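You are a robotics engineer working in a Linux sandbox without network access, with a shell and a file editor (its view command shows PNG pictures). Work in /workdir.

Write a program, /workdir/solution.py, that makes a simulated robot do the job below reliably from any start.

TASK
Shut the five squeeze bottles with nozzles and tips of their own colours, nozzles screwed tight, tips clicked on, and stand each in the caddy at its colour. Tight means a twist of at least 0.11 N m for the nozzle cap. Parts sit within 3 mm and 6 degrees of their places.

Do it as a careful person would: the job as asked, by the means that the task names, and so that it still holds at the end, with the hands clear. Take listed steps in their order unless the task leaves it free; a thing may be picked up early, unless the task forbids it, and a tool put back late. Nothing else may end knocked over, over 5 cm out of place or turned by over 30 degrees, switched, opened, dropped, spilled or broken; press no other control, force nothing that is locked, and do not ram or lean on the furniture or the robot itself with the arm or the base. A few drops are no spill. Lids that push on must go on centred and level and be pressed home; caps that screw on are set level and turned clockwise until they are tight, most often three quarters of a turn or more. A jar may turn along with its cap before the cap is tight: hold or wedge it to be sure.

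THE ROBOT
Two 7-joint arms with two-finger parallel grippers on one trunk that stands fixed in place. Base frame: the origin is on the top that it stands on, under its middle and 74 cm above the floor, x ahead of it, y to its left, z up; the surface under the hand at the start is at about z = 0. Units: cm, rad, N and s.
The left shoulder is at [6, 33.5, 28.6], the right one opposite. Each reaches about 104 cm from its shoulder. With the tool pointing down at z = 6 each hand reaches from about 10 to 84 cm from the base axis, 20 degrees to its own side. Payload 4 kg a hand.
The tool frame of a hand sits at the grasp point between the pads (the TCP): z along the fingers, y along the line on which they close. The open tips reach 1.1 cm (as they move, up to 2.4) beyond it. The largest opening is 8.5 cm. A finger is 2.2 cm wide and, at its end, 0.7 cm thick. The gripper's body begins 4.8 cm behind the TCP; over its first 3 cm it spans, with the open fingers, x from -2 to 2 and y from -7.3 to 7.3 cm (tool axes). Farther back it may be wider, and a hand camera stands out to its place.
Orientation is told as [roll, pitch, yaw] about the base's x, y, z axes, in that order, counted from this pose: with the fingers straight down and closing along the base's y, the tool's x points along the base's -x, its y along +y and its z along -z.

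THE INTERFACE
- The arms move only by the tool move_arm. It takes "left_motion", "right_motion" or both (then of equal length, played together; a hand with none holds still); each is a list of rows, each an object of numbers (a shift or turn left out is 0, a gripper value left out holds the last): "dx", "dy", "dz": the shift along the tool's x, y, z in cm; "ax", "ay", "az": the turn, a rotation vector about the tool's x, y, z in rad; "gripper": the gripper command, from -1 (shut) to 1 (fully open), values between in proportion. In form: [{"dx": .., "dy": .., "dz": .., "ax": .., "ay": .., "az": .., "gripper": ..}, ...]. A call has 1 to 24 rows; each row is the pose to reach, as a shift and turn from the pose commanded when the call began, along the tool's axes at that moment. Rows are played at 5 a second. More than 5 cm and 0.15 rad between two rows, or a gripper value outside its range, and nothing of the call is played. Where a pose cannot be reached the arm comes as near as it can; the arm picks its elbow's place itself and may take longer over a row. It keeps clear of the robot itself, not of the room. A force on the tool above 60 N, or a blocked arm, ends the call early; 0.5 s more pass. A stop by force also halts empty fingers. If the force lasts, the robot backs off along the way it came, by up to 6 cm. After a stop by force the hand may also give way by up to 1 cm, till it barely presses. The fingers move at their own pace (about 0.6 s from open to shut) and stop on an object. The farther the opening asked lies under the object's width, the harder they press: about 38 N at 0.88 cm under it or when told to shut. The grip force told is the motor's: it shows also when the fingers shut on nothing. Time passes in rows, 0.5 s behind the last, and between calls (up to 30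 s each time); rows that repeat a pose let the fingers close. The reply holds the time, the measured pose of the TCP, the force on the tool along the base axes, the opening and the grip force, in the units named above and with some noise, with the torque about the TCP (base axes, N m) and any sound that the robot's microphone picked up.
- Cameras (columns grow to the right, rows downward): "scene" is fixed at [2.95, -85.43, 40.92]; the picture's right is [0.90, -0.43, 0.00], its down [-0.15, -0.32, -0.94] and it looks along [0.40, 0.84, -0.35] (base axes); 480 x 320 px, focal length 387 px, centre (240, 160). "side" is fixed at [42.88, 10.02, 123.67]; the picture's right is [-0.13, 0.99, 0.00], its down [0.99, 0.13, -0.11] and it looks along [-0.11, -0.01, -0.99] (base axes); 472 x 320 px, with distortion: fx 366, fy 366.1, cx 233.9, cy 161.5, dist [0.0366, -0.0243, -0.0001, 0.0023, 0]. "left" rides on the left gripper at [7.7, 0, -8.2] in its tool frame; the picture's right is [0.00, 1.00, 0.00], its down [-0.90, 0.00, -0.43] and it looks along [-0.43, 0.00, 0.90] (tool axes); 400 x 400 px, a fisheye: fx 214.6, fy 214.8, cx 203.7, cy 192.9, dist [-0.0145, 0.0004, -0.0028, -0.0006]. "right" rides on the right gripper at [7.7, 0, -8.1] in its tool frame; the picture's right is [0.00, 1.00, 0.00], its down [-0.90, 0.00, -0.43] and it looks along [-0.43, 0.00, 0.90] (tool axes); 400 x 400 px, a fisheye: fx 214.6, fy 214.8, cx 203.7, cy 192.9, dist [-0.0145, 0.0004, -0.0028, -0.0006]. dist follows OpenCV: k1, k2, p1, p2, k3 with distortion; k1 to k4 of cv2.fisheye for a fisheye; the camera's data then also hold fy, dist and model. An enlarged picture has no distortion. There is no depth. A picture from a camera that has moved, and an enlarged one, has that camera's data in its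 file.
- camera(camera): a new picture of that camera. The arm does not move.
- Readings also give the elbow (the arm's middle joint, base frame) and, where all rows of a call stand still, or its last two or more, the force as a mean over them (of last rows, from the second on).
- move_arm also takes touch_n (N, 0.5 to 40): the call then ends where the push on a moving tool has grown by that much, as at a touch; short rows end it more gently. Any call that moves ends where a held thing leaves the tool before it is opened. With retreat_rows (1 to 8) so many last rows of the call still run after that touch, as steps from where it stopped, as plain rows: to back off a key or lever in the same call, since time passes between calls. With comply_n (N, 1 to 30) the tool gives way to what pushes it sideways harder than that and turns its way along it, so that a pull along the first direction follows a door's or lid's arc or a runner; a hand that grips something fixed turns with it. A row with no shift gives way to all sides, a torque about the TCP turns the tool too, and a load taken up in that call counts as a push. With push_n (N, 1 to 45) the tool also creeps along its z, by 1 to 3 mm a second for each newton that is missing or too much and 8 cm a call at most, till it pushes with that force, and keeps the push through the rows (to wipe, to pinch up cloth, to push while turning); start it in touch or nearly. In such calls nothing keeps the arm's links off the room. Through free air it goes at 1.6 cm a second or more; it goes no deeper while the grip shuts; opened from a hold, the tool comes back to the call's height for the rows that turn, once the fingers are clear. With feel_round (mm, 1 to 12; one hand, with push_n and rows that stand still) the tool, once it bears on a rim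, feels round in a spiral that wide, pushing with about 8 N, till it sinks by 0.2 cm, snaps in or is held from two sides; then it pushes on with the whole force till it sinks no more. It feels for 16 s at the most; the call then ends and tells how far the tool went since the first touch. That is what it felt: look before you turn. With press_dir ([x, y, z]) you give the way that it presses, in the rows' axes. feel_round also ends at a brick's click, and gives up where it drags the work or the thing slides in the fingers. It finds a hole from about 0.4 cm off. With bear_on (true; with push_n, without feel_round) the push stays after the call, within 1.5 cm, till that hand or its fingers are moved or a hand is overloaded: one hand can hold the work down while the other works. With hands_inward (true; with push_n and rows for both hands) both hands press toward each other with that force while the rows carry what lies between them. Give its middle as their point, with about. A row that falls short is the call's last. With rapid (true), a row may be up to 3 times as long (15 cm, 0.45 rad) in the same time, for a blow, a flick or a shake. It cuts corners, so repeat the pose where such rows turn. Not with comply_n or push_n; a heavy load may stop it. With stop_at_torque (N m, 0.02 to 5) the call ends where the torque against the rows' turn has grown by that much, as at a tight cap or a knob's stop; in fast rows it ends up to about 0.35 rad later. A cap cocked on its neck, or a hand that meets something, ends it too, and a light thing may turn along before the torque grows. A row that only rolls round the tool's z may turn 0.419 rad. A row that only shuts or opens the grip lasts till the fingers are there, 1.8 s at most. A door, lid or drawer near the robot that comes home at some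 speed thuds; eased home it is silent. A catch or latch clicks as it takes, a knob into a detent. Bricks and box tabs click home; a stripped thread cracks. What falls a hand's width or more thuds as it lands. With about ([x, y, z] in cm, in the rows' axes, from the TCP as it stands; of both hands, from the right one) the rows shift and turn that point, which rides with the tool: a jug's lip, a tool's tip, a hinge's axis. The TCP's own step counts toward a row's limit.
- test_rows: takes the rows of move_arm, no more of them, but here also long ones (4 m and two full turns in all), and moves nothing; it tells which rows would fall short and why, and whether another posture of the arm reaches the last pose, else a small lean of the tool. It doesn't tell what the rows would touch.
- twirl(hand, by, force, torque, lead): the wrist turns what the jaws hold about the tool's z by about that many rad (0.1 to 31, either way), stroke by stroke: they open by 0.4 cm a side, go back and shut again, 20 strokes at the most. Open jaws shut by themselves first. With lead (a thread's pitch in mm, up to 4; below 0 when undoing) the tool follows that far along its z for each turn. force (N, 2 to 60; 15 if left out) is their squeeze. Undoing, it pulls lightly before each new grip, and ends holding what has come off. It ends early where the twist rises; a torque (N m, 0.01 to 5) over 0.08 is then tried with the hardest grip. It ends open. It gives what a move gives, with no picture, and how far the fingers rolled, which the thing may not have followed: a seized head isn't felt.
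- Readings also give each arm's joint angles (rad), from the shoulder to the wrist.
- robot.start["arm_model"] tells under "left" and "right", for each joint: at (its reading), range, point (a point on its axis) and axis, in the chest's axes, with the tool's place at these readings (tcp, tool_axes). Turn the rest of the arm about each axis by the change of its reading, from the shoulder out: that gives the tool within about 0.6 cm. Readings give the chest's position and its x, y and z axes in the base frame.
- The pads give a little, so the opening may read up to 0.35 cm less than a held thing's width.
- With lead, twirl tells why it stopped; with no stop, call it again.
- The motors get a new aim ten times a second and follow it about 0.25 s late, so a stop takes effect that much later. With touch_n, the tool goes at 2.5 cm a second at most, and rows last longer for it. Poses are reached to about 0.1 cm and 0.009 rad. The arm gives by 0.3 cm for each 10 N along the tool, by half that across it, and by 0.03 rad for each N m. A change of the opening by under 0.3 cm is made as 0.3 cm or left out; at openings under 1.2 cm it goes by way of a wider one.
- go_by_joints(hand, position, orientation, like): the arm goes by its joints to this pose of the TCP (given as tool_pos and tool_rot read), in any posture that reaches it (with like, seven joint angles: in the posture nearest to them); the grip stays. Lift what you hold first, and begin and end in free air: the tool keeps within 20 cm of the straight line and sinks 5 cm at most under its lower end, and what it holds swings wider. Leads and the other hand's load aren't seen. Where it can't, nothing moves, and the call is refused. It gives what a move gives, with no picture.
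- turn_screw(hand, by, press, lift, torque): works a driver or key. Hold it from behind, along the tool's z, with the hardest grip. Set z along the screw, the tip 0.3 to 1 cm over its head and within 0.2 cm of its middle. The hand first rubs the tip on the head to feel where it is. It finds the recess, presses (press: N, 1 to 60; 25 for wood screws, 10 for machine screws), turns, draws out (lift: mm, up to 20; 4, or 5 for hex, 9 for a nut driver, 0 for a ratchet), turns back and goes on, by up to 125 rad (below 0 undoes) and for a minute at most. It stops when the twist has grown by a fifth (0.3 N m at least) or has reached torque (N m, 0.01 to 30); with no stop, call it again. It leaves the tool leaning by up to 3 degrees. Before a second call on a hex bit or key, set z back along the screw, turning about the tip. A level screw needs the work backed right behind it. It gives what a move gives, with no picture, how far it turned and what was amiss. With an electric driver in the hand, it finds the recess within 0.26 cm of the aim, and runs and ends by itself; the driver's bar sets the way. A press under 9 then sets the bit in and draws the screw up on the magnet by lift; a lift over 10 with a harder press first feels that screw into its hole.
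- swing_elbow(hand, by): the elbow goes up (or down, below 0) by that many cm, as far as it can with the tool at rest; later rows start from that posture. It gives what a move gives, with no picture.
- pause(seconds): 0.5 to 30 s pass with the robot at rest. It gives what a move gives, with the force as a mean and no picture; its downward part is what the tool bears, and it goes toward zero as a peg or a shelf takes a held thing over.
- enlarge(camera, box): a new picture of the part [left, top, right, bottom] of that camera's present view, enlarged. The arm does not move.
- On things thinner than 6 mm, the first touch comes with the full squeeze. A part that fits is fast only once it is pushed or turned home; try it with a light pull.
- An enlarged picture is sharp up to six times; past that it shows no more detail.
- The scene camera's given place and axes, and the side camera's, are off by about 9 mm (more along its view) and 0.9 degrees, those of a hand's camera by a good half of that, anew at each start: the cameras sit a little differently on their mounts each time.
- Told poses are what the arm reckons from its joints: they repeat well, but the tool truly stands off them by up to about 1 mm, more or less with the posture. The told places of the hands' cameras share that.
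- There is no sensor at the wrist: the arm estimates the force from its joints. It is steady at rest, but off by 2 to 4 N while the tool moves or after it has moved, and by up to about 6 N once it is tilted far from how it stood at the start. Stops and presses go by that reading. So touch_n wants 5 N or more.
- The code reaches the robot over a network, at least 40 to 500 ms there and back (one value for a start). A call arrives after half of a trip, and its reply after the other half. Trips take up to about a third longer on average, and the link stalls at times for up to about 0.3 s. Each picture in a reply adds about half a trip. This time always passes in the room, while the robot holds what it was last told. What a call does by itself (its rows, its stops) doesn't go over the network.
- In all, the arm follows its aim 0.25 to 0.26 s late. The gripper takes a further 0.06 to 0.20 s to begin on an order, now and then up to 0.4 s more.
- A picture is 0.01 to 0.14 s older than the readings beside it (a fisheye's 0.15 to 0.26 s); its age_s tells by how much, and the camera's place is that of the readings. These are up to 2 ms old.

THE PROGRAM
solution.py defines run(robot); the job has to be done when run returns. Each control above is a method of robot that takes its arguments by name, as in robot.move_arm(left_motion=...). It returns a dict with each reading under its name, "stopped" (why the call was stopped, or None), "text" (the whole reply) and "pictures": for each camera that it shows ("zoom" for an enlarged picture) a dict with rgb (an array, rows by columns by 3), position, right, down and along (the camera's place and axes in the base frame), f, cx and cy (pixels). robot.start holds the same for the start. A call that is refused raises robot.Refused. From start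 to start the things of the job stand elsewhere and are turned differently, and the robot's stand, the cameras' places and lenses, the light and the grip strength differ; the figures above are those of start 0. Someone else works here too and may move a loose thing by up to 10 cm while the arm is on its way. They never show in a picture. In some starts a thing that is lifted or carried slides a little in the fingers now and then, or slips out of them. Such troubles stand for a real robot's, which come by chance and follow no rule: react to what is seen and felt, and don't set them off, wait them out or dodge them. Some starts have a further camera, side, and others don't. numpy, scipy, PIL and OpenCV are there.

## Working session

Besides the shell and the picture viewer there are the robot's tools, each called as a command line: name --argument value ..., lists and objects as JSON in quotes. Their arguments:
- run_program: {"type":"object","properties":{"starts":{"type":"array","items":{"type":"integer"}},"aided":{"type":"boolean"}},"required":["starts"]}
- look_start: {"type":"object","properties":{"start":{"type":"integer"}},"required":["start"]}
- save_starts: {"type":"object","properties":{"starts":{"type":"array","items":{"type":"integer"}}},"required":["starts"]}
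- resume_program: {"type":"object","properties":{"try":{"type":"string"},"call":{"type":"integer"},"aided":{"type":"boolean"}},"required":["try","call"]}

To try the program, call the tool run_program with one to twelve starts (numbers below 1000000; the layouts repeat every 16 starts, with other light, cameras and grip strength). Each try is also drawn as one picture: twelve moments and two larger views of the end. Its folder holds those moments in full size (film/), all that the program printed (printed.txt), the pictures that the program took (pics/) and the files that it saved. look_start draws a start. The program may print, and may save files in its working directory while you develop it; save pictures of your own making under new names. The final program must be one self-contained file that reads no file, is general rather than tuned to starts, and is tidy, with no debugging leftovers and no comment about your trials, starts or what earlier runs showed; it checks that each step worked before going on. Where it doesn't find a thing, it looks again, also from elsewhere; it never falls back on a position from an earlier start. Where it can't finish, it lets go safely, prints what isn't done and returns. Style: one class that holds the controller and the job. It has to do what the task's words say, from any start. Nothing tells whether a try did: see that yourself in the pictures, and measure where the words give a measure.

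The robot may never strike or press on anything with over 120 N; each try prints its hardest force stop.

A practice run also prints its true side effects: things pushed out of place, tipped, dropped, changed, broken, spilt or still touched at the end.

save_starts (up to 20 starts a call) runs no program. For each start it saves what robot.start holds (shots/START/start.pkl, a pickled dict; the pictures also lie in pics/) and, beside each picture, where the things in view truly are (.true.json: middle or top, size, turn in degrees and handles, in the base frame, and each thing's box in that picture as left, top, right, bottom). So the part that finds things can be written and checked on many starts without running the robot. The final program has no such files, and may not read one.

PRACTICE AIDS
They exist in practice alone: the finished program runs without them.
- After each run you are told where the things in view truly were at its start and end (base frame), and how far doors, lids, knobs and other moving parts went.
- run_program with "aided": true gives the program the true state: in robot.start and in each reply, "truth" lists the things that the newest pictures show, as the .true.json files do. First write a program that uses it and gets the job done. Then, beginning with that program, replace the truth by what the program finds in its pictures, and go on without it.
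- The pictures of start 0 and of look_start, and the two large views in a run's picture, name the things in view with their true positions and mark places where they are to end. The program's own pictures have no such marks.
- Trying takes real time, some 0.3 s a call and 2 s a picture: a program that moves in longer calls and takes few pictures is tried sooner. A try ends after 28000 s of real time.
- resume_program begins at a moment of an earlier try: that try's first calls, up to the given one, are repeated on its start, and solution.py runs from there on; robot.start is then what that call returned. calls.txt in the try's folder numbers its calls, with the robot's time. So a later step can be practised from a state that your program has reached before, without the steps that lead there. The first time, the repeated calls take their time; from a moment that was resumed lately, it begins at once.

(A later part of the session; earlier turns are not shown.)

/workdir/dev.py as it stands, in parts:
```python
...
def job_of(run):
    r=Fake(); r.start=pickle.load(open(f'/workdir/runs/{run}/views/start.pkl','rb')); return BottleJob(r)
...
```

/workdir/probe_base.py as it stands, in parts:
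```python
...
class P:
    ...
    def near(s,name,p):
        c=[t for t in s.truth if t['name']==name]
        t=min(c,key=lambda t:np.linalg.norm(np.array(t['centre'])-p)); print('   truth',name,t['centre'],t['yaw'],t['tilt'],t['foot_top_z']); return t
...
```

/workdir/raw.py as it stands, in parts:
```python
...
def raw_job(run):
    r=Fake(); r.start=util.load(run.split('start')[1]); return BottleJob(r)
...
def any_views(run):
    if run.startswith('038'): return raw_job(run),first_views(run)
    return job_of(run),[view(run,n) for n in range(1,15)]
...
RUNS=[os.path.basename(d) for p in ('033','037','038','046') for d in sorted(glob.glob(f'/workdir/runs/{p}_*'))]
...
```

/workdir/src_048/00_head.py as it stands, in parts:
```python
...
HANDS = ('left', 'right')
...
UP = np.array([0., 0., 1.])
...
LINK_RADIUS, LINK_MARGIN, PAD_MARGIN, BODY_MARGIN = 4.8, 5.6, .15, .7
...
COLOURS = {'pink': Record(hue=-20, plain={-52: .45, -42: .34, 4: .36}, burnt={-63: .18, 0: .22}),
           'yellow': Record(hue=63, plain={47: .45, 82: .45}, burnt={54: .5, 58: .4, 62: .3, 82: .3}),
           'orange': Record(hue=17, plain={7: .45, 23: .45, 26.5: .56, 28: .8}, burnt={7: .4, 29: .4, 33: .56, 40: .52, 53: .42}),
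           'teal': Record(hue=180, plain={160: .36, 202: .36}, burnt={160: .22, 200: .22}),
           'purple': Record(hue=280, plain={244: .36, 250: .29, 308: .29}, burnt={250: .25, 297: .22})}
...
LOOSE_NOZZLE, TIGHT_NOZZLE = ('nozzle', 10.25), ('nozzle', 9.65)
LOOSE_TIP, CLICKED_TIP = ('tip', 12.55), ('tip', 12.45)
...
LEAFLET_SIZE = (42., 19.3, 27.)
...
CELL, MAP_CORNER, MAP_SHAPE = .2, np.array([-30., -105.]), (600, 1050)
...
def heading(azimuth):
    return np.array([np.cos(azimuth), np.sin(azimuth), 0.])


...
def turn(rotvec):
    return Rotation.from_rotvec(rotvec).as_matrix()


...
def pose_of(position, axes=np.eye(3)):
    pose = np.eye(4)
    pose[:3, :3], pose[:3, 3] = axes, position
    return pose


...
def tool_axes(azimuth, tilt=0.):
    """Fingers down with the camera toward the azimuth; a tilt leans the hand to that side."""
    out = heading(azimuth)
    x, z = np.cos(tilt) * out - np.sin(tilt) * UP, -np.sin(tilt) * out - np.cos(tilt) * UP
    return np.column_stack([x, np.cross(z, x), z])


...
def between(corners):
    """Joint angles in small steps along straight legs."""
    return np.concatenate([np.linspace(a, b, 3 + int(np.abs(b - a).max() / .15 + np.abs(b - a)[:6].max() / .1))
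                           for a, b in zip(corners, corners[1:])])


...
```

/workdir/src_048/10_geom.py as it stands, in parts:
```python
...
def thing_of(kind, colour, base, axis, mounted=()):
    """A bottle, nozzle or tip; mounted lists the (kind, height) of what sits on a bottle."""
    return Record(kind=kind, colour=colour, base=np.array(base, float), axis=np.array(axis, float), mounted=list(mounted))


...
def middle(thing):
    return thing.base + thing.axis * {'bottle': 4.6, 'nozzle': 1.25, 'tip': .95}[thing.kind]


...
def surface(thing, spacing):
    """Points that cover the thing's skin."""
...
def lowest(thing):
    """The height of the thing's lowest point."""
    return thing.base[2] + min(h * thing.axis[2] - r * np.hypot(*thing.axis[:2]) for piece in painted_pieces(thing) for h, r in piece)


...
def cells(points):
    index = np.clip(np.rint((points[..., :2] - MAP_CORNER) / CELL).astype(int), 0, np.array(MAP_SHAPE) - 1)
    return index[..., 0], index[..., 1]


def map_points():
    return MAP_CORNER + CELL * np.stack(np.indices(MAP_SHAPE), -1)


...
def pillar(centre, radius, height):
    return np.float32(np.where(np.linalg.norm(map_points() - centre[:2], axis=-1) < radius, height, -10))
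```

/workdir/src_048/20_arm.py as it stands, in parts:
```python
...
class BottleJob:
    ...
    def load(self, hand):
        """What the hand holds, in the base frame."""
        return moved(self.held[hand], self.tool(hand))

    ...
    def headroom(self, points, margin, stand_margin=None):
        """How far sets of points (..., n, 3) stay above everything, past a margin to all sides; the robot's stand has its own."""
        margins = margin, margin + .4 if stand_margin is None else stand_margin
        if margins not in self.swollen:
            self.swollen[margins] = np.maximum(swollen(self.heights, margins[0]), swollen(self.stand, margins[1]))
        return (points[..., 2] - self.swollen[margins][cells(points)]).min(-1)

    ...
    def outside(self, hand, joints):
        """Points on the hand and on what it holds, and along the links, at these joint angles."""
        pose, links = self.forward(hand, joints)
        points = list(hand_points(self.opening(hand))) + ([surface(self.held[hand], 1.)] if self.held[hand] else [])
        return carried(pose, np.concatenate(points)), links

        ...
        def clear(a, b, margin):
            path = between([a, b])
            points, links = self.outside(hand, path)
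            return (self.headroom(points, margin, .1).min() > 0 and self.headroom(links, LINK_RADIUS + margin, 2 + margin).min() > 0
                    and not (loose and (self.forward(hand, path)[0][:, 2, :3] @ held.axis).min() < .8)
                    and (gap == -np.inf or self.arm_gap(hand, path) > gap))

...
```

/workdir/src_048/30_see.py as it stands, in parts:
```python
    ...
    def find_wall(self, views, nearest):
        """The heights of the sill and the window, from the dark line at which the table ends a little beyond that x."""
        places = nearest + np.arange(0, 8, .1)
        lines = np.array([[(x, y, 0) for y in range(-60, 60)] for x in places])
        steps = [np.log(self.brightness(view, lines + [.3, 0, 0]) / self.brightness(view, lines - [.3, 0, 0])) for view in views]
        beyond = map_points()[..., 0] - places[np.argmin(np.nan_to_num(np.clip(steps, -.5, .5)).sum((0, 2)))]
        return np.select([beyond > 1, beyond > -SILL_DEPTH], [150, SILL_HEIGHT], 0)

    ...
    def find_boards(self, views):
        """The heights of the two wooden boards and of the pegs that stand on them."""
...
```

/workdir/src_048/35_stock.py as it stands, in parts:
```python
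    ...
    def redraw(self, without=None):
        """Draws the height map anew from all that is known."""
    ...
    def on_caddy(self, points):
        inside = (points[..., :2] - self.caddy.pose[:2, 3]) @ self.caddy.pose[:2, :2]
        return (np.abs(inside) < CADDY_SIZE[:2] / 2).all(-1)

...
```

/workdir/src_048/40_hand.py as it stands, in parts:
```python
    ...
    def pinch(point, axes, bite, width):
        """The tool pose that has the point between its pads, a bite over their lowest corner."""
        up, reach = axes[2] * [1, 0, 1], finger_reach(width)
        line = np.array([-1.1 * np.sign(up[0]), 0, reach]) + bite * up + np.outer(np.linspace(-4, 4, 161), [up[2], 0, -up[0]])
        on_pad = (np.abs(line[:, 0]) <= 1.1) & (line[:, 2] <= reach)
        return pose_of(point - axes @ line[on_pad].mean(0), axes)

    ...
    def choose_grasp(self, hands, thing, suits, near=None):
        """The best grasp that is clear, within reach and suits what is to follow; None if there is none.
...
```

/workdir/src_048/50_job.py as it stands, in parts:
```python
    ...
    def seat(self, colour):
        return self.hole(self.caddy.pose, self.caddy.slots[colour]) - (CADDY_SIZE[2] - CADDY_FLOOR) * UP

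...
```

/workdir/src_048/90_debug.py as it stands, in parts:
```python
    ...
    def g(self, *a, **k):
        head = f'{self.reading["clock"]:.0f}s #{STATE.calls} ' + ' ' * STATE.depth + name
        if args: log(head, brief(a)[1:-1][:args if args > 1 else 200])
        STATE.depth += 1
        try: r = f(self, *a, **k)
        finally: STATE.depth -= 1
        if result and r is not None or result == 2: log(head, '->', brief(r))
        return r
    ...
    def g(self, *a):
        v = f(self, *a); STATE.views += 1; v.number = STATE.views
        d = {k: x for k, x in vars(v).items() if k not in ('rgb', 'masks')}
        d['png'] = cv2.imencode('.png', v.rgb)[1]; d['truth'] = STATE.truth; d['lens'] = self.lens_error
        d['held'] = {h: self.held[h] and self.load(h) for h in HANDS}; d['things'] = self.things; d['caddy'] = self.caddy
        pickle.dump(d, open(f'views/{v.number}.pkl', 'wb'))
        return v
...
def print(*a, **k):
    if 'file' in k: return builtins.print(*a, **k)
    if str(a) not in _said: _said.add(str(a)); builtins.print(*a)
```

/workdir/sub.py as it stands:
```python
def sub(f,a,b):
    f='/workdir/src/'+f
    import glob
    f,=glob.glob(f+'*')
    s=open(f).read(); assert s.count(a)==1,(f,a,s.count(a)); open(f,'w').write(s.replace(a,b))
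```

```bash
cd /workdir && export OMP_NUM_THREADS=1 OPENBLAS_NUM_THREADS=1 && python - <<'E'
from sub import sub
sub('00', """BOARD_SIZE = np.array([24., 26.])
""", """BRACKET = np.array([4., 0.]), 4.1, 11.
BOARD_SIZE = np.array([24., 26.])
""")
sub('35', """        self.furniture = np.max([leaflet.heights, self.find_wall(views, leaflet.foot + LEAFLET_SIZE[1]), self.find_boards(views)], 0)
""", """        self.furniture = np.max([leaflet.heights, self.find_wall(views, leaflet.foot + LEAFLET_SIZE[1]),
                                 self.find_boards(views), pillar(*MAST_BRACKET)], 0)
""")
sub('00', "BRACKET = np.array([4., 0.]), 4.1, 11.\n", "")
sub('00', """LENS = np.array([7.7, 0., -8.2])
""", """MAST_BRACKET = (4., 0.), 4.1, 11.    # middle, radius and height of a plate that juts out of the robot's mast
REARMOST = -22.                     # the hands keep ahead of this x, since the room behind is never looked at
LENS = np.array([7.7, 0., -8.2])
""")
sub('20', """        def clear(a, b, margin):
            path = between([a, b])
            points, links = self.outside(hand, path)
            return (self.headroom(points, margin, .1).min() > 0 and self.headroom(links, LINK_RADIUS + margin, 2 + margin).min() > 0
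""", """        def clear(a, b, margin):
            path = between([a, b])
            points, links = self.outside(hand, path)
            return (self.headroom(points, margin, margin - 1).min() > 0 and points[..., 0].min() > REARMOST
                    and self.headroom(links, LINK_RADIUS + margin, 2 + margin).min() > 0
""")
E
grep -n "for margin in" src/20_arm.py; cat > t66.py <<'E'
"""Share of places at which a lying thing cannot be grasped, near the end of a job."""
from raw import *
def scene(run):
    things,lost,caddy,lens,furn=pickle.load(open(f'ref/{run}.pkl','rb'))
    j=any_views(run)[0] if 0 else (raw_job(run) if run.startswith('038') else job_of(run))
    j.caddy=caddy; j.furniture=np.maximum(np.float32(furn).round(2),pillar(*MAST_BRACKET)); j.things={}; j.lost=set()
    for c in list(COLOURS)[:3]: j.things['bottle',c]=thing_of('bottle',c,j.seat(c),UP,[TIGHT_NOZZLE,CLICKED_TIP])
    j.redraw(); return j
def trial(j,kind,rng):
    while True:
        p=np.r_[rng.uniform((3,-40),(56,55)),0]; t=thing_of(kind,'purple',p,heading(rng.uniform(0,7))); P=surface(t,.4); under=np.maximum(j.heights,j.stand)[cells(P)]
        if under.max()<1 and np.ptp(under)==0: t.base[2]+=under[0]-lowest(t); return t
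if __name__=='__main__':
    kind=sys.argv[1]; out=[]
    for run in [r for r in RUNS if r.startswith('033')][::2]:
        j=scene(run); rng=np.random.default_rng(1)
        for _ in range(int(sys.argv[2])):
            t=trial(j,kind,rng); g=j.choose_grasp(HANDS,t,anyhow); out.append((run,t,g and g.cost))
            if not g:
                P=surface(t,.4); near=lambda m: (CELL*cv2.distanceTransform(np.uint8(~m),cv2.DIST_L2,5))[cells(P)].min()
                print(run,middle(t),t.axis,'stand %.1f caddy %.1f tall %.1f'%(near(j.stand>0),near(j.on_caddy(map_points())),near((j.furniture>3)&(map_points()[...,0]>20))),flush=True)
    print(kind,'ungraspable %.3f'%np.mean([c is None for _,_,c in out]))
E
time python t66.py bottle 60
```

```text
245:        for margin in (3., 1.2):
033_start0 [0.51 9.88 2.05] [-1.   -0.07  0.  ] stand 1.2 caddy 28.0 tall 46.6
033_start0 [46.06 13.91  2.05] [0.5  0.86 0.  ] stand 37.0 caddy 1.0 tall 1.6
033_start0 [ 60.29 -16.63   2.05] [ 0.94 -0.33  0.  ] stand 47.9 caddy 16.7 tall 1.6
033_start0 [8.22 8.33 2.05] [-0.87  0.49  0.  ] stand 2.6 caddy 20.2 tall 38.6
033_start0 [44.6   8.67  2.05] [-0.34  0.94  0.  ] stand 35.1 caddy 0.4 tall 3.8
033_start10 [0.51 9.88 2.05] [-1.   -0.07  0.  ] stand 1.2 caddy 27.6 tall 49.0
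033_start10 [43.14  6.64  2.05] [0.11 0.99 0.  ] stand 34.4 caddy 0.2 tall 8.6
033_start10 [8.22 8.33 2.05] [-0.87  0.49  0.  ] stand 2.6 caddy 19.6 tall 41.0
033_start13 [0.51 9.88 2.05] [-1.   -0.07  0.  ] stand 1.2 caddy 26.6 tall 49.4
033_start13 [43.14  6.64  2.05] [0.11 0.99 0.  ] stand 34.4 caddy 1.0 tall 9.0
033_start13 [8.22 8.33 2.05] [-0.87  0.49  0.  ] stand 2.6 caddy 18.6 tall 41.4
033_start3 [0.51 9.88 2.05] [-1.   -0.07  0.  ] stand 1.2 caddy 24.6 tall 43.8
033_start3 [8.22 8.33 2.05] [-0.87  0.49  0.  ] stand 2.6 caddy 16.8 tall 35.8
033_start5 [0.51 9.88 2.05] [-1.   -0.07  0.  ] stand 1.2 caddy 12.8 tall 41.0
033_start5 [ 51.08 -36.27   2.05] [ 0.88 -0.48  0.  ] stand 36.0 caddy 25.9 tall 1.8
033_start5 [8.22 8.33 2.05] [-0.87  0.49  0.  ] stand 2.6 caddy 7.1 tall 32.8
033_start8 [0.51 9.88 2.05] [-1.   -0.07  0.  ] stand 1.2 caddy 30.0 tall 48.0
033_start8 [8.22 8.33 2.05] [-0.87  0.49  0.  ] stand 2.6 caddy 21.8 tall 39.8
bottle ungraspable 0.050
real	0m54.549s
user	0m51.227s
sys	0m3.137s
```

```bash
cd /workdir && export OMP_NUM_THREADS=1 OPENBLAS_NUM_THREADS=1 && (python t66.py tip 100 > o1 &  python t66.py nozzle 100 > o2; wait); cat o1 o2; python - <<'E'
from sub import sub
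sub('40', """        for (rank, hold), side, tilt, shallow in itertools.product(enumerate(holds), (0, 1), range(-45, 46, 15), (0, 1)):
            point = thing.base + hold * thing.axis
            bite = .3 if shallow else min(point[2] - support - .2, 1.8)
            axes = tool_axes(azimuth + side * np.pi, np.radians(tilt) - (-1) ** side * slope)
            if bite > .25:
                yield self.pinch(point, axes, bite, 2 * radius), 2 * radius, abs(tilt) / 45 + .35 * rank + 1.5 * shallow + .3 * side
""", """        manners = [(1.8, 0, 0), (.3, 0, 1.5)] + [(bite, sign * roll, cost) for bite, roll, cost in ((.8, .26, 2), (.45, .47, 3)) for sign in (-1, 1)]
        for (rank, hold), side, tilt, (bite, roll, cost) in itertools.product(enumerate(holds), (0, 1), range(-45, 46, 15), manners):
            point = thing.base + hold * thing.axis
            bite = min(bite, point[2] - support - .2 - (radius + 1) * abs(np.sin(roll)))
            axes = tool_axes(azimuth + side * np.pi, np.radians(tilt) - (-1) ** side * slope)
            if bite > .25:
                rolled = pose_of(point, turn(roll * thing.axis)) @ self.pinch(np.zeros(3), axes, bite, 2 * radius)
                yield rolled, 2 * radius, cost + abs(tilt) / 45 + .35 * rank + .3 * side
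""")
sub('40', """        A part in a tight corner can also be taken askew, which serves to move it elsewhere.
""", """        Beside something tall, the hand can lean away round a lying thing's axis.  A part in a tight corner can also
        be taken askew, which serves to move it elsewhere.
""")
E
(python t66.py bottle 100 > o1 &  python t66.py nozzle 100 > o2; wait); cat o1 o2
```

```text
033_start0 [10.91 36.92  0.65] [ 0.07 -1.    0.  ] stand 0.8 caddy 23.7 tall 40.8
033_start0 [35.31 25.43  0.65] [-0.87 -0.49  0.  ] stand 25.0 caddy 0.2 tall 15.2
033_start0 [42.76  3.01  0.65] [0.11 0.99 0.  ] stand 35.8 caddy 0.2 tall 8.6
033_start0 [43.62  9.41  0.65] [-0.42 -0.91  0.  ] stand 37.9 caddy 1.6 tall 7.2
033_start0 [32.33  3.23  0.65] [0.91 0.41 0.  ] stand 25.2 caddy 0.4 tall 18.6
033_start0 [53.37 32.24  0.65] [-0.71  0.7   0.  ] stand 42.0 caddy 14.6 tall 0.4
033_start10 [10.91 36.92  0.65] [ 0.07 -1.    0.  ] stand 0.8 caddy 25.7 tall 42.6
033_start13 [30.51  7.73  0.65] [ 0.53 -0.85  0.  ] stand 24.4 caddy 0.4 tall 23.2
033_start13 [10.91 36.92  0.65] [ 0.07 -1.    0.  ] stand 0.7 caddy 23.6 tall 42.6
033_start13 [29.92  4.94  0.65] [-0.8 -0.6  0. ] stand 23.0 caddy 0.8 tall 23.6
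033_start3 [10.91 36.92  0.65] [ 0.07 -1.    0.  ] stand 0.8 caddy 17.8 tall 38.0
033_start3 [38.92 26.69  0.65] [0.41 0.91 0.  ] stand 28.7 caddy 1.0 tall 9.6
033_start3 [27.41 21.17  0.65] [-0.9   0.44  0.  ] stand 18.6 caddy 0.8 tall 20.8
033_start5 [10.91 36.92  0.65] [ 0.07 -1.    0.  ] stand 0.7 caddy 38.7 tall 42.2
033_start5 [16.1  33.96  0.65] [0.09 1.   0.  ] stand 5.0 caddy 35.2 tall 36.4
033_start5 [ 19.06 -11.     0.65] [-0.63 -0.78  0.  ] stand 14.7 caddy 0.2 tall 25.4
033_start5 [42.76  3.01  0.65] [0.11 0.99 0.  ] stand 35.7 caddy 2.6 tall 2.5
033_start5 [10.01 -5.2   0.65] [0.79 0.61 0.  ] stand 3.8 caddy 0.9 tall 34.6
033_start5 [13.53 -0.7   0.65] [-0.99 -0.1   0.  ] stand 6.2 caddy 1.1 tall 31.2
033_start5 [ 9.32 -2.6   0.65] [-0.72  0.69  0.  ] stand 2.0 caddy 1.4 tall 35.4
033_start5 [ 43.4  -32.91   0.65] [0.4  0.92 0.  ] stand 32.0 caddy 24.3 tall 1.7
033_start8 [10.91 36.92  0.65] [ 0.07 -1.    0.  ] stand 0.8 caddy 39.6 tall 48.2
tip ungraspable 0.037
033_start0 [43.49  9.14  1.4 ] [-0.42 -0.91  0.  ] stand 36.9 caddy 0.8 tall 6.6
033_start3 [39.04 26.96  1.4 ] [0.41 0.91 0.  ] stand 27.9 caddy 0.2 tall 9.0
033_start5 [42.79  3.31  1.4 ] [0.11 0.99 0.  ] stand 34.9 caddy 2.3 tall 1.8
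033_start5 [13.23 -0.73  1.4 ] [-0.99 -0.1   0.  ] stand 4.0 caddy 0.4 tall 31.2
nozzle ungraspable 0.007
033_start0 [46.06 13.91  2.05] [0.5  0.86 0.  ] stand 37.0 caddy 1.0 tall 1.6
033_start0 [44.6   8.67  2.05] [-0.34  0.94  0.  ] stand 35.1 caddy 0.4 tall 3.8
033_start0 [44.74 12.28  2.05] [-0.01  1.    0.  ] stand 35.3 caddy 1.4 tall 5.0
033_start10 [43.14  6.64  2.05] [0.11 0.99 0.  ] stand 34.4 caddy 0.2 tall 8.6
033_start3 [44.74 12.28  2.05] [-0.01  1.    0.  ] stand 35.3 caddy 5.0 tall 2.2
bottle ungraspable 0.008
033_start0 [43.49  9.14  1.4 ] [-0.42 -0.91  0.  ] stand 36.9 caddy 0.8 tall 6.6
033_start3 [39.04 26.96  1.4 ] [0.41 0.91 0.  ] stand 27.9 caddy 0.2 tall 9.0
033_start5 [42.79  3.31  1.4 ] [0.11 0.99 0.  ] stand 34.9 caddy 2.3 tall 1.8
033_start5 [13.23 -0.73  1.4 ] [-0.99 -0.1   0.  ] stand 4.0 caddy 0.4 tall 31.2
nozzle ungraspable 0.007
```

```bash
cd /workdir && export OMP_NUM_THREADS=1 OPENBLAS_NUM_THREADS=1 && cat > t67.py <<'E'
"""Things that lie against an obstacle, with an empty caddy."""
from t66 import *
kind=sys.argv[1]; out=[]; import collections; C=collections.Counter()
for run in [r for r in RUNS if r.startswith('033')][::2]:
    j=scene(run); j.things={}; j.redraw(); rng=np.random.default_rng(hash(run[-2:])%1000 if 0 else len(out))
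    D={n:CELL*cv2.distanceTransform(np.uint8(~m),cv2.DIST_L2,5) for n,m in dict(stand=(j.stand>0)|(j.furniture==11),caddy=j.on_caddy(map_points()),tall=(j.furniture>.95)&(j.furniture!=2)&(map_points()[...,0]>20),board=(j.furniture>.5)&(j.furniture<2.1)).items()}
    for name in D:
        for _ in range(int(sys.argv[2])):
            while True:
                t=trial(j,kind,rng); P=surface(t,.4); d=D[name][cells(P)].min()
                if 0<d<.5 and middle(t)[0]>3: break
            g=j.choose_grasp(HANDS,t,anyhow); out.append(g); C[name,bool(g)]+=1
            if not g: print(run,name,middle(t),t.axis,{n:round(float(D[n][cells(P)].min()),1) for n in D},flush=True)
print(sorted(C.items()))
E
(timeout 560 python t67.py tip 6 > o1 &  timeout 560 python t67.py nozzle 6 > o2; wait); cat o1 o2
```

```text
033_start0 stand [ 8.13 38.44  0.65] [ 0.72 -0.7   0.  ] {'stand': 0.4, 'caddy': 26.8, 'tall': 42.6, 'board': 14.6}
033_start0 stand [7.81 3.3  0.65] [-0.93  0.37  0.  ] {'stand': 0.2, 'caddy': 24.8, 'tall': 41.8, 'board': 19.4}
033_start0 stand [  7.42 -38.8    0.65] [-0.64  0.77  0.  ] {'stand': 0.4, 'caddy': 42.5, 'tall': 50.5, 'board': 16.2}
033_start0 stand [3.91 6.8  0.65] [0.29 0.96 0.  ] {'stand': 0.2, 'caddy': 28.6, 'tall': 45.8, 'board': 24.7}
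033_start0 stand [ 3.35 27.56  0.65] [ 0.02 -1.    0.  ] {'stand': 0.3, 'caddy': 28.7, 'tall': 46.4, 'board': 19.8}
033_start0 stand [ 8.98 -0.33  0.65] [-0.34 -0.94  0.  ] {'stand': 0.2, 'caddy': 24.2, 'tall': 41.0, 'board': 16.4}
033_start0 caddy [42.3  13.95  0.65] [0.88 0.47 0.  ] {'stand': 13.1, 'caddy': 0.4, 'tall': 7.2, 'board': 7.0}
033_start0 caddy [41.6  20.3   0.65] [-0.92 -0.38  0.  ] {'stand': 14.5, 'caddy': 0.4, 'tall': 7.8, 'board': 5.8}
033_start0 caddy [31.78 10.53  0.65] [1.   0.02 0.  ] {'stand': 24.3, 'caddy': 0.4, 'tall': 17.8, 'board': 15.8}
033_start0 caddy [33.02 -0.72  0.65] [ 0.83 -0.56  0.  ] {'stand': 23.2, 'caddy': 0.2, 'tall': 16.8, 'board': 7.8}
033_start0 caddy [42.28 14.9   0.65] [-0.89  0.46  0.  ] {'stand': 12.9, 'caddy': 0.4, 'tall': 7.2, 'board': 6.9}
033_start0 caddy [33.09 24.92  0.65] [-0.96 -0.29  0.  ] {'stand': 22.4, 'caddy': 0.2, 'tall': 16.2, 'board': 1.2}
033_start0 tall [ 53.   -12.59   0.65] [0.96 0.27 0.  ] {'stand': 4.1, 'caddy': 12.4, 'tall': 0.2, 'board': 0.8}
033_start0 tall [ 53.44 -12.77   0.65] [0.99 0.13 0.  ] {'stand': 4.0, 'caddy': 12.7, 'tall': 0.4, 'board': 1.2}
033_start0 tall [ 56.61 -12.98   0.65] [0.9  0.43 0.  ] {'stand': 3.3, 'caddy': 15.6, 'tall': 0.4, 'board': 4.4}
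033_start0 tall [56.18 31.74  0.65] [0.99 0.14 0.  ] {'stand': 3.4, 'caddy': 16.6, 'tall': 0.2, 'board': 4.5}
033_start0 tall [ 52.46 -12.93   0.65] [ 0.52 -0.85  0.  ] {'stand': 5.0, 'caddy': 12.0, 'tall': 0.2, 'board': 0.7}
033_start10 stand [ 6.26 27.12  0.65] [ 0.41 -0.91  0.  ] {'stand': 0.2, 'caddy': 28.4, 'tall': 45.8, 'board': 16.5}
033_start10 stand [ 8.93 27.78  0.65] [ 0.88 -0.47  0.  ] {'stand': 0.3, 'caddy': 25.8, 'tall': 43.0, 'board': 13.5}
033_start10 stand [  7.88 -38.13   0.65] [1.   0.04 0.  ] {'stand': 0.2, 'caddy': 44.4, 'tall': 54.4, 'board': 17.0}
033_start10 stand [8.93 1.49 0.65] [-0.81  0.59  0.  ] {'stand': 0.2, 'caddy': 21.8, 'tall': 43.0, 'board': 15.3}
033_start10 stand [ 11.49 -32.67   0.65] [ 0.19 -0.98  0.  ] {'stand': 0.4, 'caddy': 37.8, 'tall': 48.2, 'board': 12.6}
033_start10 stand [ 9.32 37.79  0.65] [-1.   -0.02  0.  ] {'stand': 0.3, 'caddy': 27.3, 'tall': 42.9, 'board': 12.4}
033_start10 caddy [43.38 16.53  0.65] [-0.67  0.74  0.  ] {'stand': 34.9, 'caddy': 0.2, 'tall': 8.6, 'board': 8.4}
033_start10 caddy [34.55 27.35  0.65] [-0.97  0.24  0.  ] {'stand': 24.0, 'caddy': 0.2, 'tall': 17.4, 'board': 4.0}
033_start10 caddy [33.53 20.99  0.65] [-0.51  0.86  0.  ] {'stand': 24.2, 'caddy': 0.2, 'tall': 18.4, 'board': 10.2}
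033_start10 caddy [35.09 29.88  0.65] [0.94 0.33 0.  ] {'stand': 23.9, 'caddy': 0.2, 'tall': 16.8, 'board': 1.4}
033_start10 caddy [31.3   7.55  0.65] [ 0.99 -0.1   0.  ] {'stand': 23.4, 'caddy': 0.4, 'tall': 20.8, 'board': 11.0}
033_start10 tall [55.07 -7.17  0.65] [-0.12  0.99  0.  ] {'stand': 47.5, 'caddy': 16.0, 'tall': 0.4, 'board': 1.0}
033_start10 tall [53.3  37.49  0.65] [1.   0.05 0.  ] {'stand': 42.5, 'caddy': 11.9, 'tall': 0.2, 'board': 0.2}
033_start10 tall [55.68 38.1   0.65] [-0.31 -0.95  0.  ] {'stand': 45.0, 'caddy': 14.2, 'tall': 0.4, 'board': 1.4}
033_start13 stand [7.11 4.56 0.65] [0.97 0.26 0.  ] {'stand': 0.4, 'caddy': 23.6, 'tall': 45.2, 'board': 20.6}
033_start13 stand [ 3.37 28.08  0.65] [-0.76  0.65  0.  ] {'stand': 0.4, 'caddy': 28.2, 'tall': 48.8, 'board': 19.4}
033_start13 stand [10.89 30.13  0.65] [-0.94  0.34  0.  ] {'stand': 0.2, 'caddy': 21.1, 'tall': 41.2, 'board': 11.8}
033_start13 stand [ 5.47 27.32  0.65] [ 0.6 -0.8  0. ] {'stand': 0.2, 'caddy': 26.0, 'tall': 46.8, 'board': 17.4}
033_start13 stand [ 7.94 38.42  0.65] [-0.02  1.    0.  ] {'stand': 0.2, 'caddy': 26.8, 'tall': 44.7, 'board': 15.2}
033_start13 stand [5.56 5.53 0.65] [0.82 0.58 0.  ] {'stand': 0.3, 'caddy': 25.2, 'tall': 46.8, 'board': 22.6}
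033_start13 caddy [30.41 13.12  0.65] [0.98 0.21 0.  ] {'stand': 24.0, 'caddy': 0.4, 'tall': 22.0, 'board': 13.6}
033_start13 caddy [30.62 16.62  0.65] [ 0.32 -0.95  0.  ] {'stand': 23.8, 'caddy': 0.4, 'tall': 21.8, 'board': 9.6}
033_start13 caddy [31.64 25.01  0.65] [-0.82  0.58  0.  ] {'stand': 21.5, 'caddy': 0.4, 'tall': 20.4, 'board': 1.4}
033_start13 caddy [30.65  1.3   0.65] [0.96 0.28 0.  ] {'stand': 21.7, 'caddy': 0.2, 'tall': 21.8, 'board': 9.8}
033_start13 caddy [40.5  -2.77  0.65] [-0.18  0.98  0.  ] {'stand': 20.1, 'caddy': 0.2, 'tall': 12.2, 'board': 5.6}
033_start13 tall [55.27 -7.74  0.65] [-0.13  0.99  0.  ] {'stand': 15.2, 'caddy': 15.3, 'tall': 0.4, 'board': 0.8}
033_start13 tall [53.52 37.16  0.65] [0.87 0.5  0.  ] {'stand': 11.4, 'caddy': 18.2, 'tall': 0.2, 'board': 0.2}
033_start13 tall [53.84 37.09  0.65] [-0.98  0.18  0.  ] {'stand': 11.2, 'caddy': 18.4, 'tall': 0.4, 'board': 0.4}
033_start3 stand [ 7.23 38.73  0.65] [0.96 0.29 0.  ] {'stand': 0.4, 'caddy': 21.7, 'tall': 40.3, 'board': 7.4}
033_start3 stand [11.4  31.23  0.65] [ 0.28 -0.96  0.  ] {'stand': 0.2, 'caddy': 16.6, 'tall': 36.2, 'board': 7.0}
033_start3 stand [ 3.72 27.33  0.65] [0.71 0.71 0.  ] {'stand': 0.4, 'caddy': 24.2, 'tall': 43.4, 'board': 15.0}
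033_start3 stand [ 7.58 38.53  0.65] [-0.84 -0.55  0.  ] {'stand': 0.2, 'caddy': 21.3, 'tall': 39.9, 'board': 7.0}
033_start3 stand [ 6.04 27.17  0.65] [-0.85 -0.53  0.  ] {'stand': 0.3, 'caddy': 21.8, 'tall': 41.0, 'board': 13.4}
033_start3 caddy [28.1  17.9   0.65] [ 0.93 -0.38  0.  ] {'stand': 21.0, 'caddy': 0.2, 'tall': 18.8, 'board': 16.4}
033_start3 caddy [38.66 14.3   0.65] [-0.39 -0.92  0.  ] {'stand': 14.6, 'caddy': 0.4, 'tall': 8.4, 'board': 8.2}
033_start3 caddy [32.36  2.73  0.65] [-0.97  0.25  0.  ] {'stand': 20.1, 'caddy': 0.4, 'tall': 14.4, 'board': 1.2}
033_start3 caddy [39.17  7.69  0.65] [-0.53  0.85  0.  ] {'stand': 14.2, 'caddy': 0.4, 'tall': 7.6, 'board': 6.0}
033_start3 caddy [27.42 31.64  0.65] [-0.51 -0.86  0.  ] {'stand': 16.1, 'caddy': 0.4, 'tall': 20.0, 'board': 4.2}
033_start3 caddy [28.53  7.95  0.65] [1.   0.06 0.  ] {'stand': 20.9, 'caddy': 0.4, 'tall': 18.2, 'board': 6.6}
033_start3 tall [55.06 -3.53  0.65] [-0.06  1.    0.  ] {'stand': 5.0, 'caddy': 17.8, 'tall': 0.4, 'board': 6.4}
033_start3 tall [54.91 41.69  0.65] [0.34 0.94 0.  ] {'stand': 1.0, 'caddy': 18.9, 'tall': 0.4, 'board': 5.1}
033_start5 stand [ 8.39 -2.74  0.65] [ 0.31 -0.95  0.  ] {'stand': 0.2, 'caddy': 2.6, 'tall': 35.4, 'board': 17.9}
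033_start5 stand [7.03 4.47 0.65] [0.98 0.21 0.  ] {'stand': 0.2, 'caddy': 7.7, 'tall': 36.8, 'board': 12.3}
033_start5 stand [6.59 4.48 0.65] [-0.86  0.5   0.  ] {'stand': 0.4, 'caddy': 7.8, 'tall': 37.0, 'board': 12.8}
033_start5 stand [ 9.59 28.53  0.65] [0.31 0.95 0.  ] {'stand': 0.3, 'caddy': 30.4, 'tall': 37.9, 'board': 6.2}
033_start5 stand [8.74 2.41 0.65] [ 1.   -0.08  0.  ] {'stand': 0.2, 'caddy': 5.0, 'tall': 35.0, 'board': 13.1}
033_start5 stand [ 11.24 -30.54   0.65] [-0.97  0.26  0.  ] {'stand': 0.2, 'caddy': 19.7, 'tall': 31.2, 'board': 5.8}
033_start5 caddy [42.11 -1.04  0.65] [0.87 0.49 0.  ] {'stand': 33.0, 'caddy': 0.2, 'tall': 1.4, 'board': 1.2}
033_start5 caddy [34.1   0.68  0.65] [ 0.94 -0.33  0.  ] {'stand': 25.0, 'caddy': 0.4, 'tall': 9.4, 'board': 9.2}
033_start5 caddy [ 16.46 -11.63   0.65] [-0.76  0.64  0.  ] {'stand': 11.9, 'caddy': 0.4, 'tall': 26.6, 'board': 12.3}
033_start5 caddy [ 21.01 -11.25   0.65] [-0.59 -0.81  0.  ] {'stand': 15.6, 'caddy': 0.4, 'tall': 22.2, 'board': 12.2}
033_start5 caddy [11.45 -1.15  0.65] [-0.74  0.68  0.  ] {'stand': 2.4, 'caddy': 0.4, 'tall': 32.0, 'board': 15.9}
033_start5 caddy [42.63 -5.25  0.65] [-0.67 -0.74  0.  ] {'stand': 34.5, 'caddy': 0.4, 'tall': 0.8, 'board': 0.6}
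033_start5 tall [51.09 12.71  0.65] [ 0.14 -0.99  0.  ] {'stand': 43.6, 'caddy': 15.4, 'tall': 0.2, 'board': 5.0}
033_start5 tall [ 55.7  -32.26   0.65] [0.16 0.99 0.  ] {'stand': 44.6, 'caddy': 27.0, 'tall': 0.2, 'board': 11.3}
033_start5 tall [55.3  12.91  0.65] [0.19 0.98 0.  ] {'stand': 47.9, 'caddy': 18.4, 'tall': 0.2, 'board': 9.0}
033_start5 tall [47.78 12.79  0.65] [0.98 0.22 0.  ] {'stand': 40.1, 'caddy': 13.4, 'tall': 0.2, 'board': 1.3}
033_start5 tall [52.63 13.07  0.65] [-0.72  0.7   0.  ] {'stand': 44.8, 'caddy': 17.0, 'tall': 0.4, 'board': 6.3}
033_start8 stand [6.49 4.84 0.65] [-0.65 -0.76  0.  ] {'stand': 0.4, 'caddy': 26.9, 'tall': 44.2, 'board': 16.6}
033_start8 stand [10.37 36.62  0.65] [ 0.19 -0.98  0.  ] {'stand': 0.2, 'caddy': 39.8, 'tall': 47.6, 'board': 13.2}
033_start8 stand [  7.42 -27.28   0.65] [-0.73  0.68  0.  ] {'stand': 0.4, 'caddy': 25.4, 'tall': 42.4, 'board': 15.8}
033_start8 stand [  4.33 -27.1    0.65] [-0.56  0.83  0.  ] {'stand': 0.4, 'caddy': 28.6, 'tall': 45.6, 'board': 19.0}
033_start8 stand [9.31 0.77 0.65] [0.71 0.7  0.  ] {'stand': 0.2, 'caddy': 23.8, 'tall': 41.4, 'board': 14.7}
033_start8 caddy [37.34  4.54  0.65] [0.81 0.59 0.  ] {'stand': 19.5, 'caddy': 0.2, 'tall': 13.4, 'board': 1.8}
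033_start8 caddy [ 32.56 -10.28   0.65] [-0.43  0.9   0.  ] {'stand': 23.9, 'caddy': 0.4, 'tall': 17.8, 'board': 16.6}
033_start8 caddy [ 42.37 -14.51   0.65] [-0.02 -1.    0.  ] {'stand': 14.4, 'caddy': 0.2, 'tall': 8.4, 'board': 8.0}
033_start8 caddy [ 32.56 -21.86   0.65] [ 0.02 -1.    0.  ] {'stand': 23.4, 'caddy': 0.4, 'tall': 18.0, 'board': 7.4}
033_start8 caddy [ 32.39 -14.49   0.65] [1.   0.05 0.  ] {'stand': 24.0, 'caddy': 0.4, 'tall': 18.0, 'board': 15.0}
033_start8 caddy [ 42.74 -22.33   0.65] [-0.79 -0.61  0.  ] {'stand': 13.6, 'caddy': 0.2, 'tall': 7.4, 'board': 6.6}
033_start8 tall [53.45 12.14  0.65] [-0.74 -0.67  0.  ] {'stand': 6.5, 'caddy': 13.5, 'tall': 0.2, 'board': 0.6}
033_start8 tall [ 53.06 -32.58   0.65] [-0.9   0.44  0.  ] {'stand': 7.7, 'caddy': 12.5, 'tall': 0.2, 'board': 1.0}
[(('board', True), 36), (('caddy', False), 34), (('caddy', True), 2), (('stand', False), 34), (('stand', True), 2), (('tall', False), 20), (('tall', True), 16)]
033_start0 stand [4.   7.08 1.4 ] [0.29 0.96 0.  ] {'stand': 0.2, 'caddy': 28.1, 'tall': 45.2, 'board': 23.9}
033_start0 stand [ 3.36 27.26  1.4 ] [ 0.02 -1.    0.  ] {'stand': 0.2, 'caddy': 28.0, 'tall': 45.6, 'board': 19.0}
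033_start0 caddy [43.49  1.24  1.4 ] [-0.13 -0.99  0.  ] {'stand': 11.6, 'caddy': 0.2, 'tall': 5.8, 'board': 5.6}
033_start0 caddy [43.01 13.    1.4 ] [0.86 0.5  0.  ] {'stand': 11.0, 'caddy': 0.4, 'tall': 5.2, 'board': 5.0}
033_start10 stand [  6.97 -39.29   1.4 ] [ 0.9  -0.45  0.  ] {'stand': 0.2, 'caddy': 45.6, 'tall': 55.5, 'board': 18.1}
033_start10 stand [ 12.31 -34.65   1.4 ] [ 0.37 -0.93  0.  ] {'stand': 0.2, 'caddy': 38.2, 'tall': 48.1, 'board': 11.4}
033_start10 stand [  7.44 -39.16   1.4 ] [-0.73 -0.68  0.  ] {'stand': 0.2, 'caddy': 45.0, 'tall': 55.0, 'board': 17.6}
033_start10 caddy [45.47 26.89  1.4 ] [0.98 0.21 0.  ] {'stand': 34.3, 'caddy': 0.2, 'tall': 4.8, 'board': 4.0}
033_start10 tall [55.03 -7.28  1.4 ] [0.92 0.4  0.  ] {'stand': 46.5, 'caddy': 15.0, 'tall': 0.2, 'board': 0.6}
033_start10 board [33.93 29.15  1.4 ] [0.08 1.   0.  ] {'stand': 22.6, 'caddy': 0.6, 'tall': 17.6, 'board': 0.4}
033_start13 stand [ 5.09 39.44  1.4 ] [-0.69  0.72  0.  ] {'stand': 0.2, 'caddy': 29.3, 'tall': 46.7, 'board': 16.8}
033_start13 stand [5.81 5.71 1.4 ] [0.82 0.58 0.  ] {'stand': 0.2, 'caddy': 23.6, 'tall': 45.2, 'board': 22.1}
033_start13 stand [  9.03 -27.35   1.4 ] [0.68 0.73 0.  ] {'stand': 0.3, 'caddy': 28.6, 'tall': 46.3, 'board': 12.8}
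033_start3 stand [12.45 33.46  1.4 ] [ 0.96 -0.29  0.  ] {'stand': 0.3, 'caddy': 13.6, 'tall': 33.2, 'board': 4.3}
033_start3 stand [6.89 5.24 1.4 ] [0.98 0.2  0.  ] {'stand': 0.2, 'caddy': 20.4, 'tall': 38.2, 'board': 10.5}
033_start3 stand [  5.83 -26.42   1.4 ] [-0.74  0.67  0.  ] {'stand': 0.4, 'caddy': 37.5, 'tall': 46.4, 'board': 11.6}
033_start3 tall [54.21 41.72  1.4 ] [-0.95 -0.32  0.  ] {'stand': 0.6, 'caddy': 16.5, 'tall': 0.2, 'board': 2.7}
033_start3 tall [55.01 41.97  1.4 ] [0.34 0.94 0.  ] {'stand': 1.0, 'caddy': 18.3, 'tall': 0.2, 'board': 4.6}
033_start5 stand [ 8.96 -2.56  1.4 ] [0.38 0.92 0.  ] {'stand': 0.2, 'caddy': 1.4, 'tall': 34.2, 'board': 16.0}
033_start5 stand [  5.49 -38.85   1.4 ] [0.88 0.47 0.  ] {'stand': 0.2, 'caddy': 27.9, 'tall': 37.0, 'board': 10.0}
033_start5 tall [ 51.24 -32.58   1.4 ] [ 0.96 -0.27  0.  ] {'stand': 39.2, 'caddy': 24.9, 'tall': 0.2, 'board': 6.2}
033_start5 tall [55.36 13.21  1.4 ] [0.19 0.98 0.  ] {'stand': 47.1, 'caddy': 17.9, 'tall': 0.2, 'board': 8.3}
033_start8 stand [  3.37 -38.47   1.4 ] [-0.92  0.39  0.  ] {'stand': 0.2, 'caddy': 31.0, 'tall': 47.2, 'board': 19.0}
033_start8 stand [  3.01 -27.19   1.4 ] [-0.82  0.57  0.  ] {'stand': 0.3, 'caddy': 29.0, 'tall': 46.2, 'board': 19.7}
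033_start8 stand [ 8.42 26.96  1.4 ] [ 0.71 -0.7   0.  ] {'stand': 0.3, 'caddy': 32.0, 'tall': 44.4, 'board': 13.4}
033_start8 caddy [ 43.11 -23.77   1.4 ] [0.96 0.27 0.  ] {'stand': 11.4, 'caddy': 0.2, 'tall': 5.4, 'board': 4.6}
033_start8 caddy [ 31.65 -21.46   1.4 ] [-0.94  0.34  0.  ] {'stand': 21.3, 'caddy': 0.4, 'tall': 18.0, 'board': 7.0}
[(('board', False), 1), (('board', True), 35), (('caddy', False), 5), (('caddy', True), 31), (('stand', False), 16), (('stand', True), 20), (('tall', False), 5), (('tall', True), 31)]
```

```bash
cd /workdir && ls && wc -l src/*.py && diff -r src src_048 | head -150
```

```text
__pycache__
d1.txt
d2.txt
dev.py
dry.py
e1.py
e2.py
e3.py
e4.py
g1.py
k1.py
last.sh
legs.pkl
lg.sh
m_corner.py
m_look.py
m_one.py
m_stuck.py
mk.sh
o1
o2
o53.txt
o53b.txt
pairs.pkl
pics
probe2.py
probe_base.py
pv.py
px.py
px0.pkl
px1.pkl
raw.py
ref
ref_old
rooms.py
runs
shots
solution.py
src
src_029
src_033
src_037
src_038
src_048
start0
stuck.pkl
sub.py
sv.py
t1.py
t10.py
t11.py
t12.py
t13.py
t14.py
t15.py
t16.py
t17.py
t18.py
t19.py
t2.py
t20.py
t21.py
t22.py
t23.py
t24.py
t25.py
t26.py
t27.py
t28.py
t29.py
t3.py
t30.py
t31.py
t32.py
t33.py
t34.py
t35.py
t36.py
t37.py
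t38.py
t39.py
t4.py
t40.py
t41.py
t42.py
t43.py
t44.py
t45.py
t46.py
t47.py
t48.py
t49.py
t5.py
t50.py
t51.pkl
t51.py
t52.py
t53.py
t54.py
t55.py
t56.py
t57.py
t58.py
t59.py
t6.py
t60.py
t61.py
t62.py
t63.py
t64.py
t65.py
t66.py
t67.py
t7.py
t8.py
t9.py
util.py
v
views
zs.py
   190 src/00_head.py
   185 src/10_geom.py
   373 src/20_arm.py
   429 src/30_see.py
   202 src/35_stock.py
   266 src/40_hand.py
   444 src/50_job.py
   116 src/90_debug.py
  2205 total
diff -r src/00_head.py src_048/00_head.py
34,35d33
< MAST_BRACKET = (4., 0.), 4.1, 11.    # middle, radius and height of a plate that juts out of the robot's mast
< REARMOST = -22.                     # the hands keep ahead of this x, since the room behind is never looked at
diff -r src/20_arm.py src_048/20_arm.py
240,241c240
<             return (self.headroom(points, margin, margin - 1).min() > 0 and points[..., 0].min() > REARMOST
<                     and self.headroom(links, LINK_RADIUS + margin, 2 + margin).min() > 0
---
>             return (self.headroom(points, margin, .1).min() > 0 and self.headroom(links, LINK_RADIUS + margin, 2 + margin).min() > 0
diff -r src/35_stock.py src_048/35_stock.py
77,78c77
<         self.furniture = np.max([leaflet.heights, self.find_wall(views, leaflet.foot + LEAFLET_SIZE[1]),
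<                                  self.find_boards(views), pillar(*MAST_BRACKET)], 0)
---
>         self.furniture = np.max([leaflet.heights, self.find_wall(views, leaflet.foot + LEAFLET_SIZE[1]), self.find_boards(views)], 0)
diff -r src/40_hand.py src_048/40_hand.py
29,30c29
<         Beside something tall, the hand can lean away round a lying thing's axis.  A part in a tight corner can also
<         be taken askew, which serves to move it elsewhere.
---
>         A part in a tight corner can also be taken askew, which serves to move it elsewhere.
39,40c38
<         manners = [(1.8, 0, 0), (.3, 0, 1.5)] + [(bite, sign * roll, cost) for bite, roll, cost in ((.8, .26, 2), (.45, .47, 3)) for sign in (-1, 1)]
<         for (rank, hold), side, tilt, (bite, roll, cost) in itertools.product(enumerate(holds), (0, 1), range(-45, 46, 15), manners):
---
>         for (rank, hold), side, tilt, shallow in itertools.product(enumerate(holds), (0, 1), range(-45, 46, 15), (0, 1)):
42c40
<             bite = min(bite, point[2] - support - .2 - (radius + 1) * abs(np.sin(roll)))
---
>             bite = .3 if shallow else min(point[2] - support - .2, 1.8)
45,46c43
<                 rolled = pose_of(point, turn(roll * thing.axis)) @ self.pinch(np.zeros(3), axes, bite, 2 * radius)
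<                 yield rolled, 2 * radius, cost + abs(tilt) / 45 + .35 * rank + .3 * side
---
>                 yield self.pinch(point, axes, bite, 2 * radius), 2 * radius, abs(tilt) / 45 + .35 * rank + 1.5 * shallow + .3 * side
```

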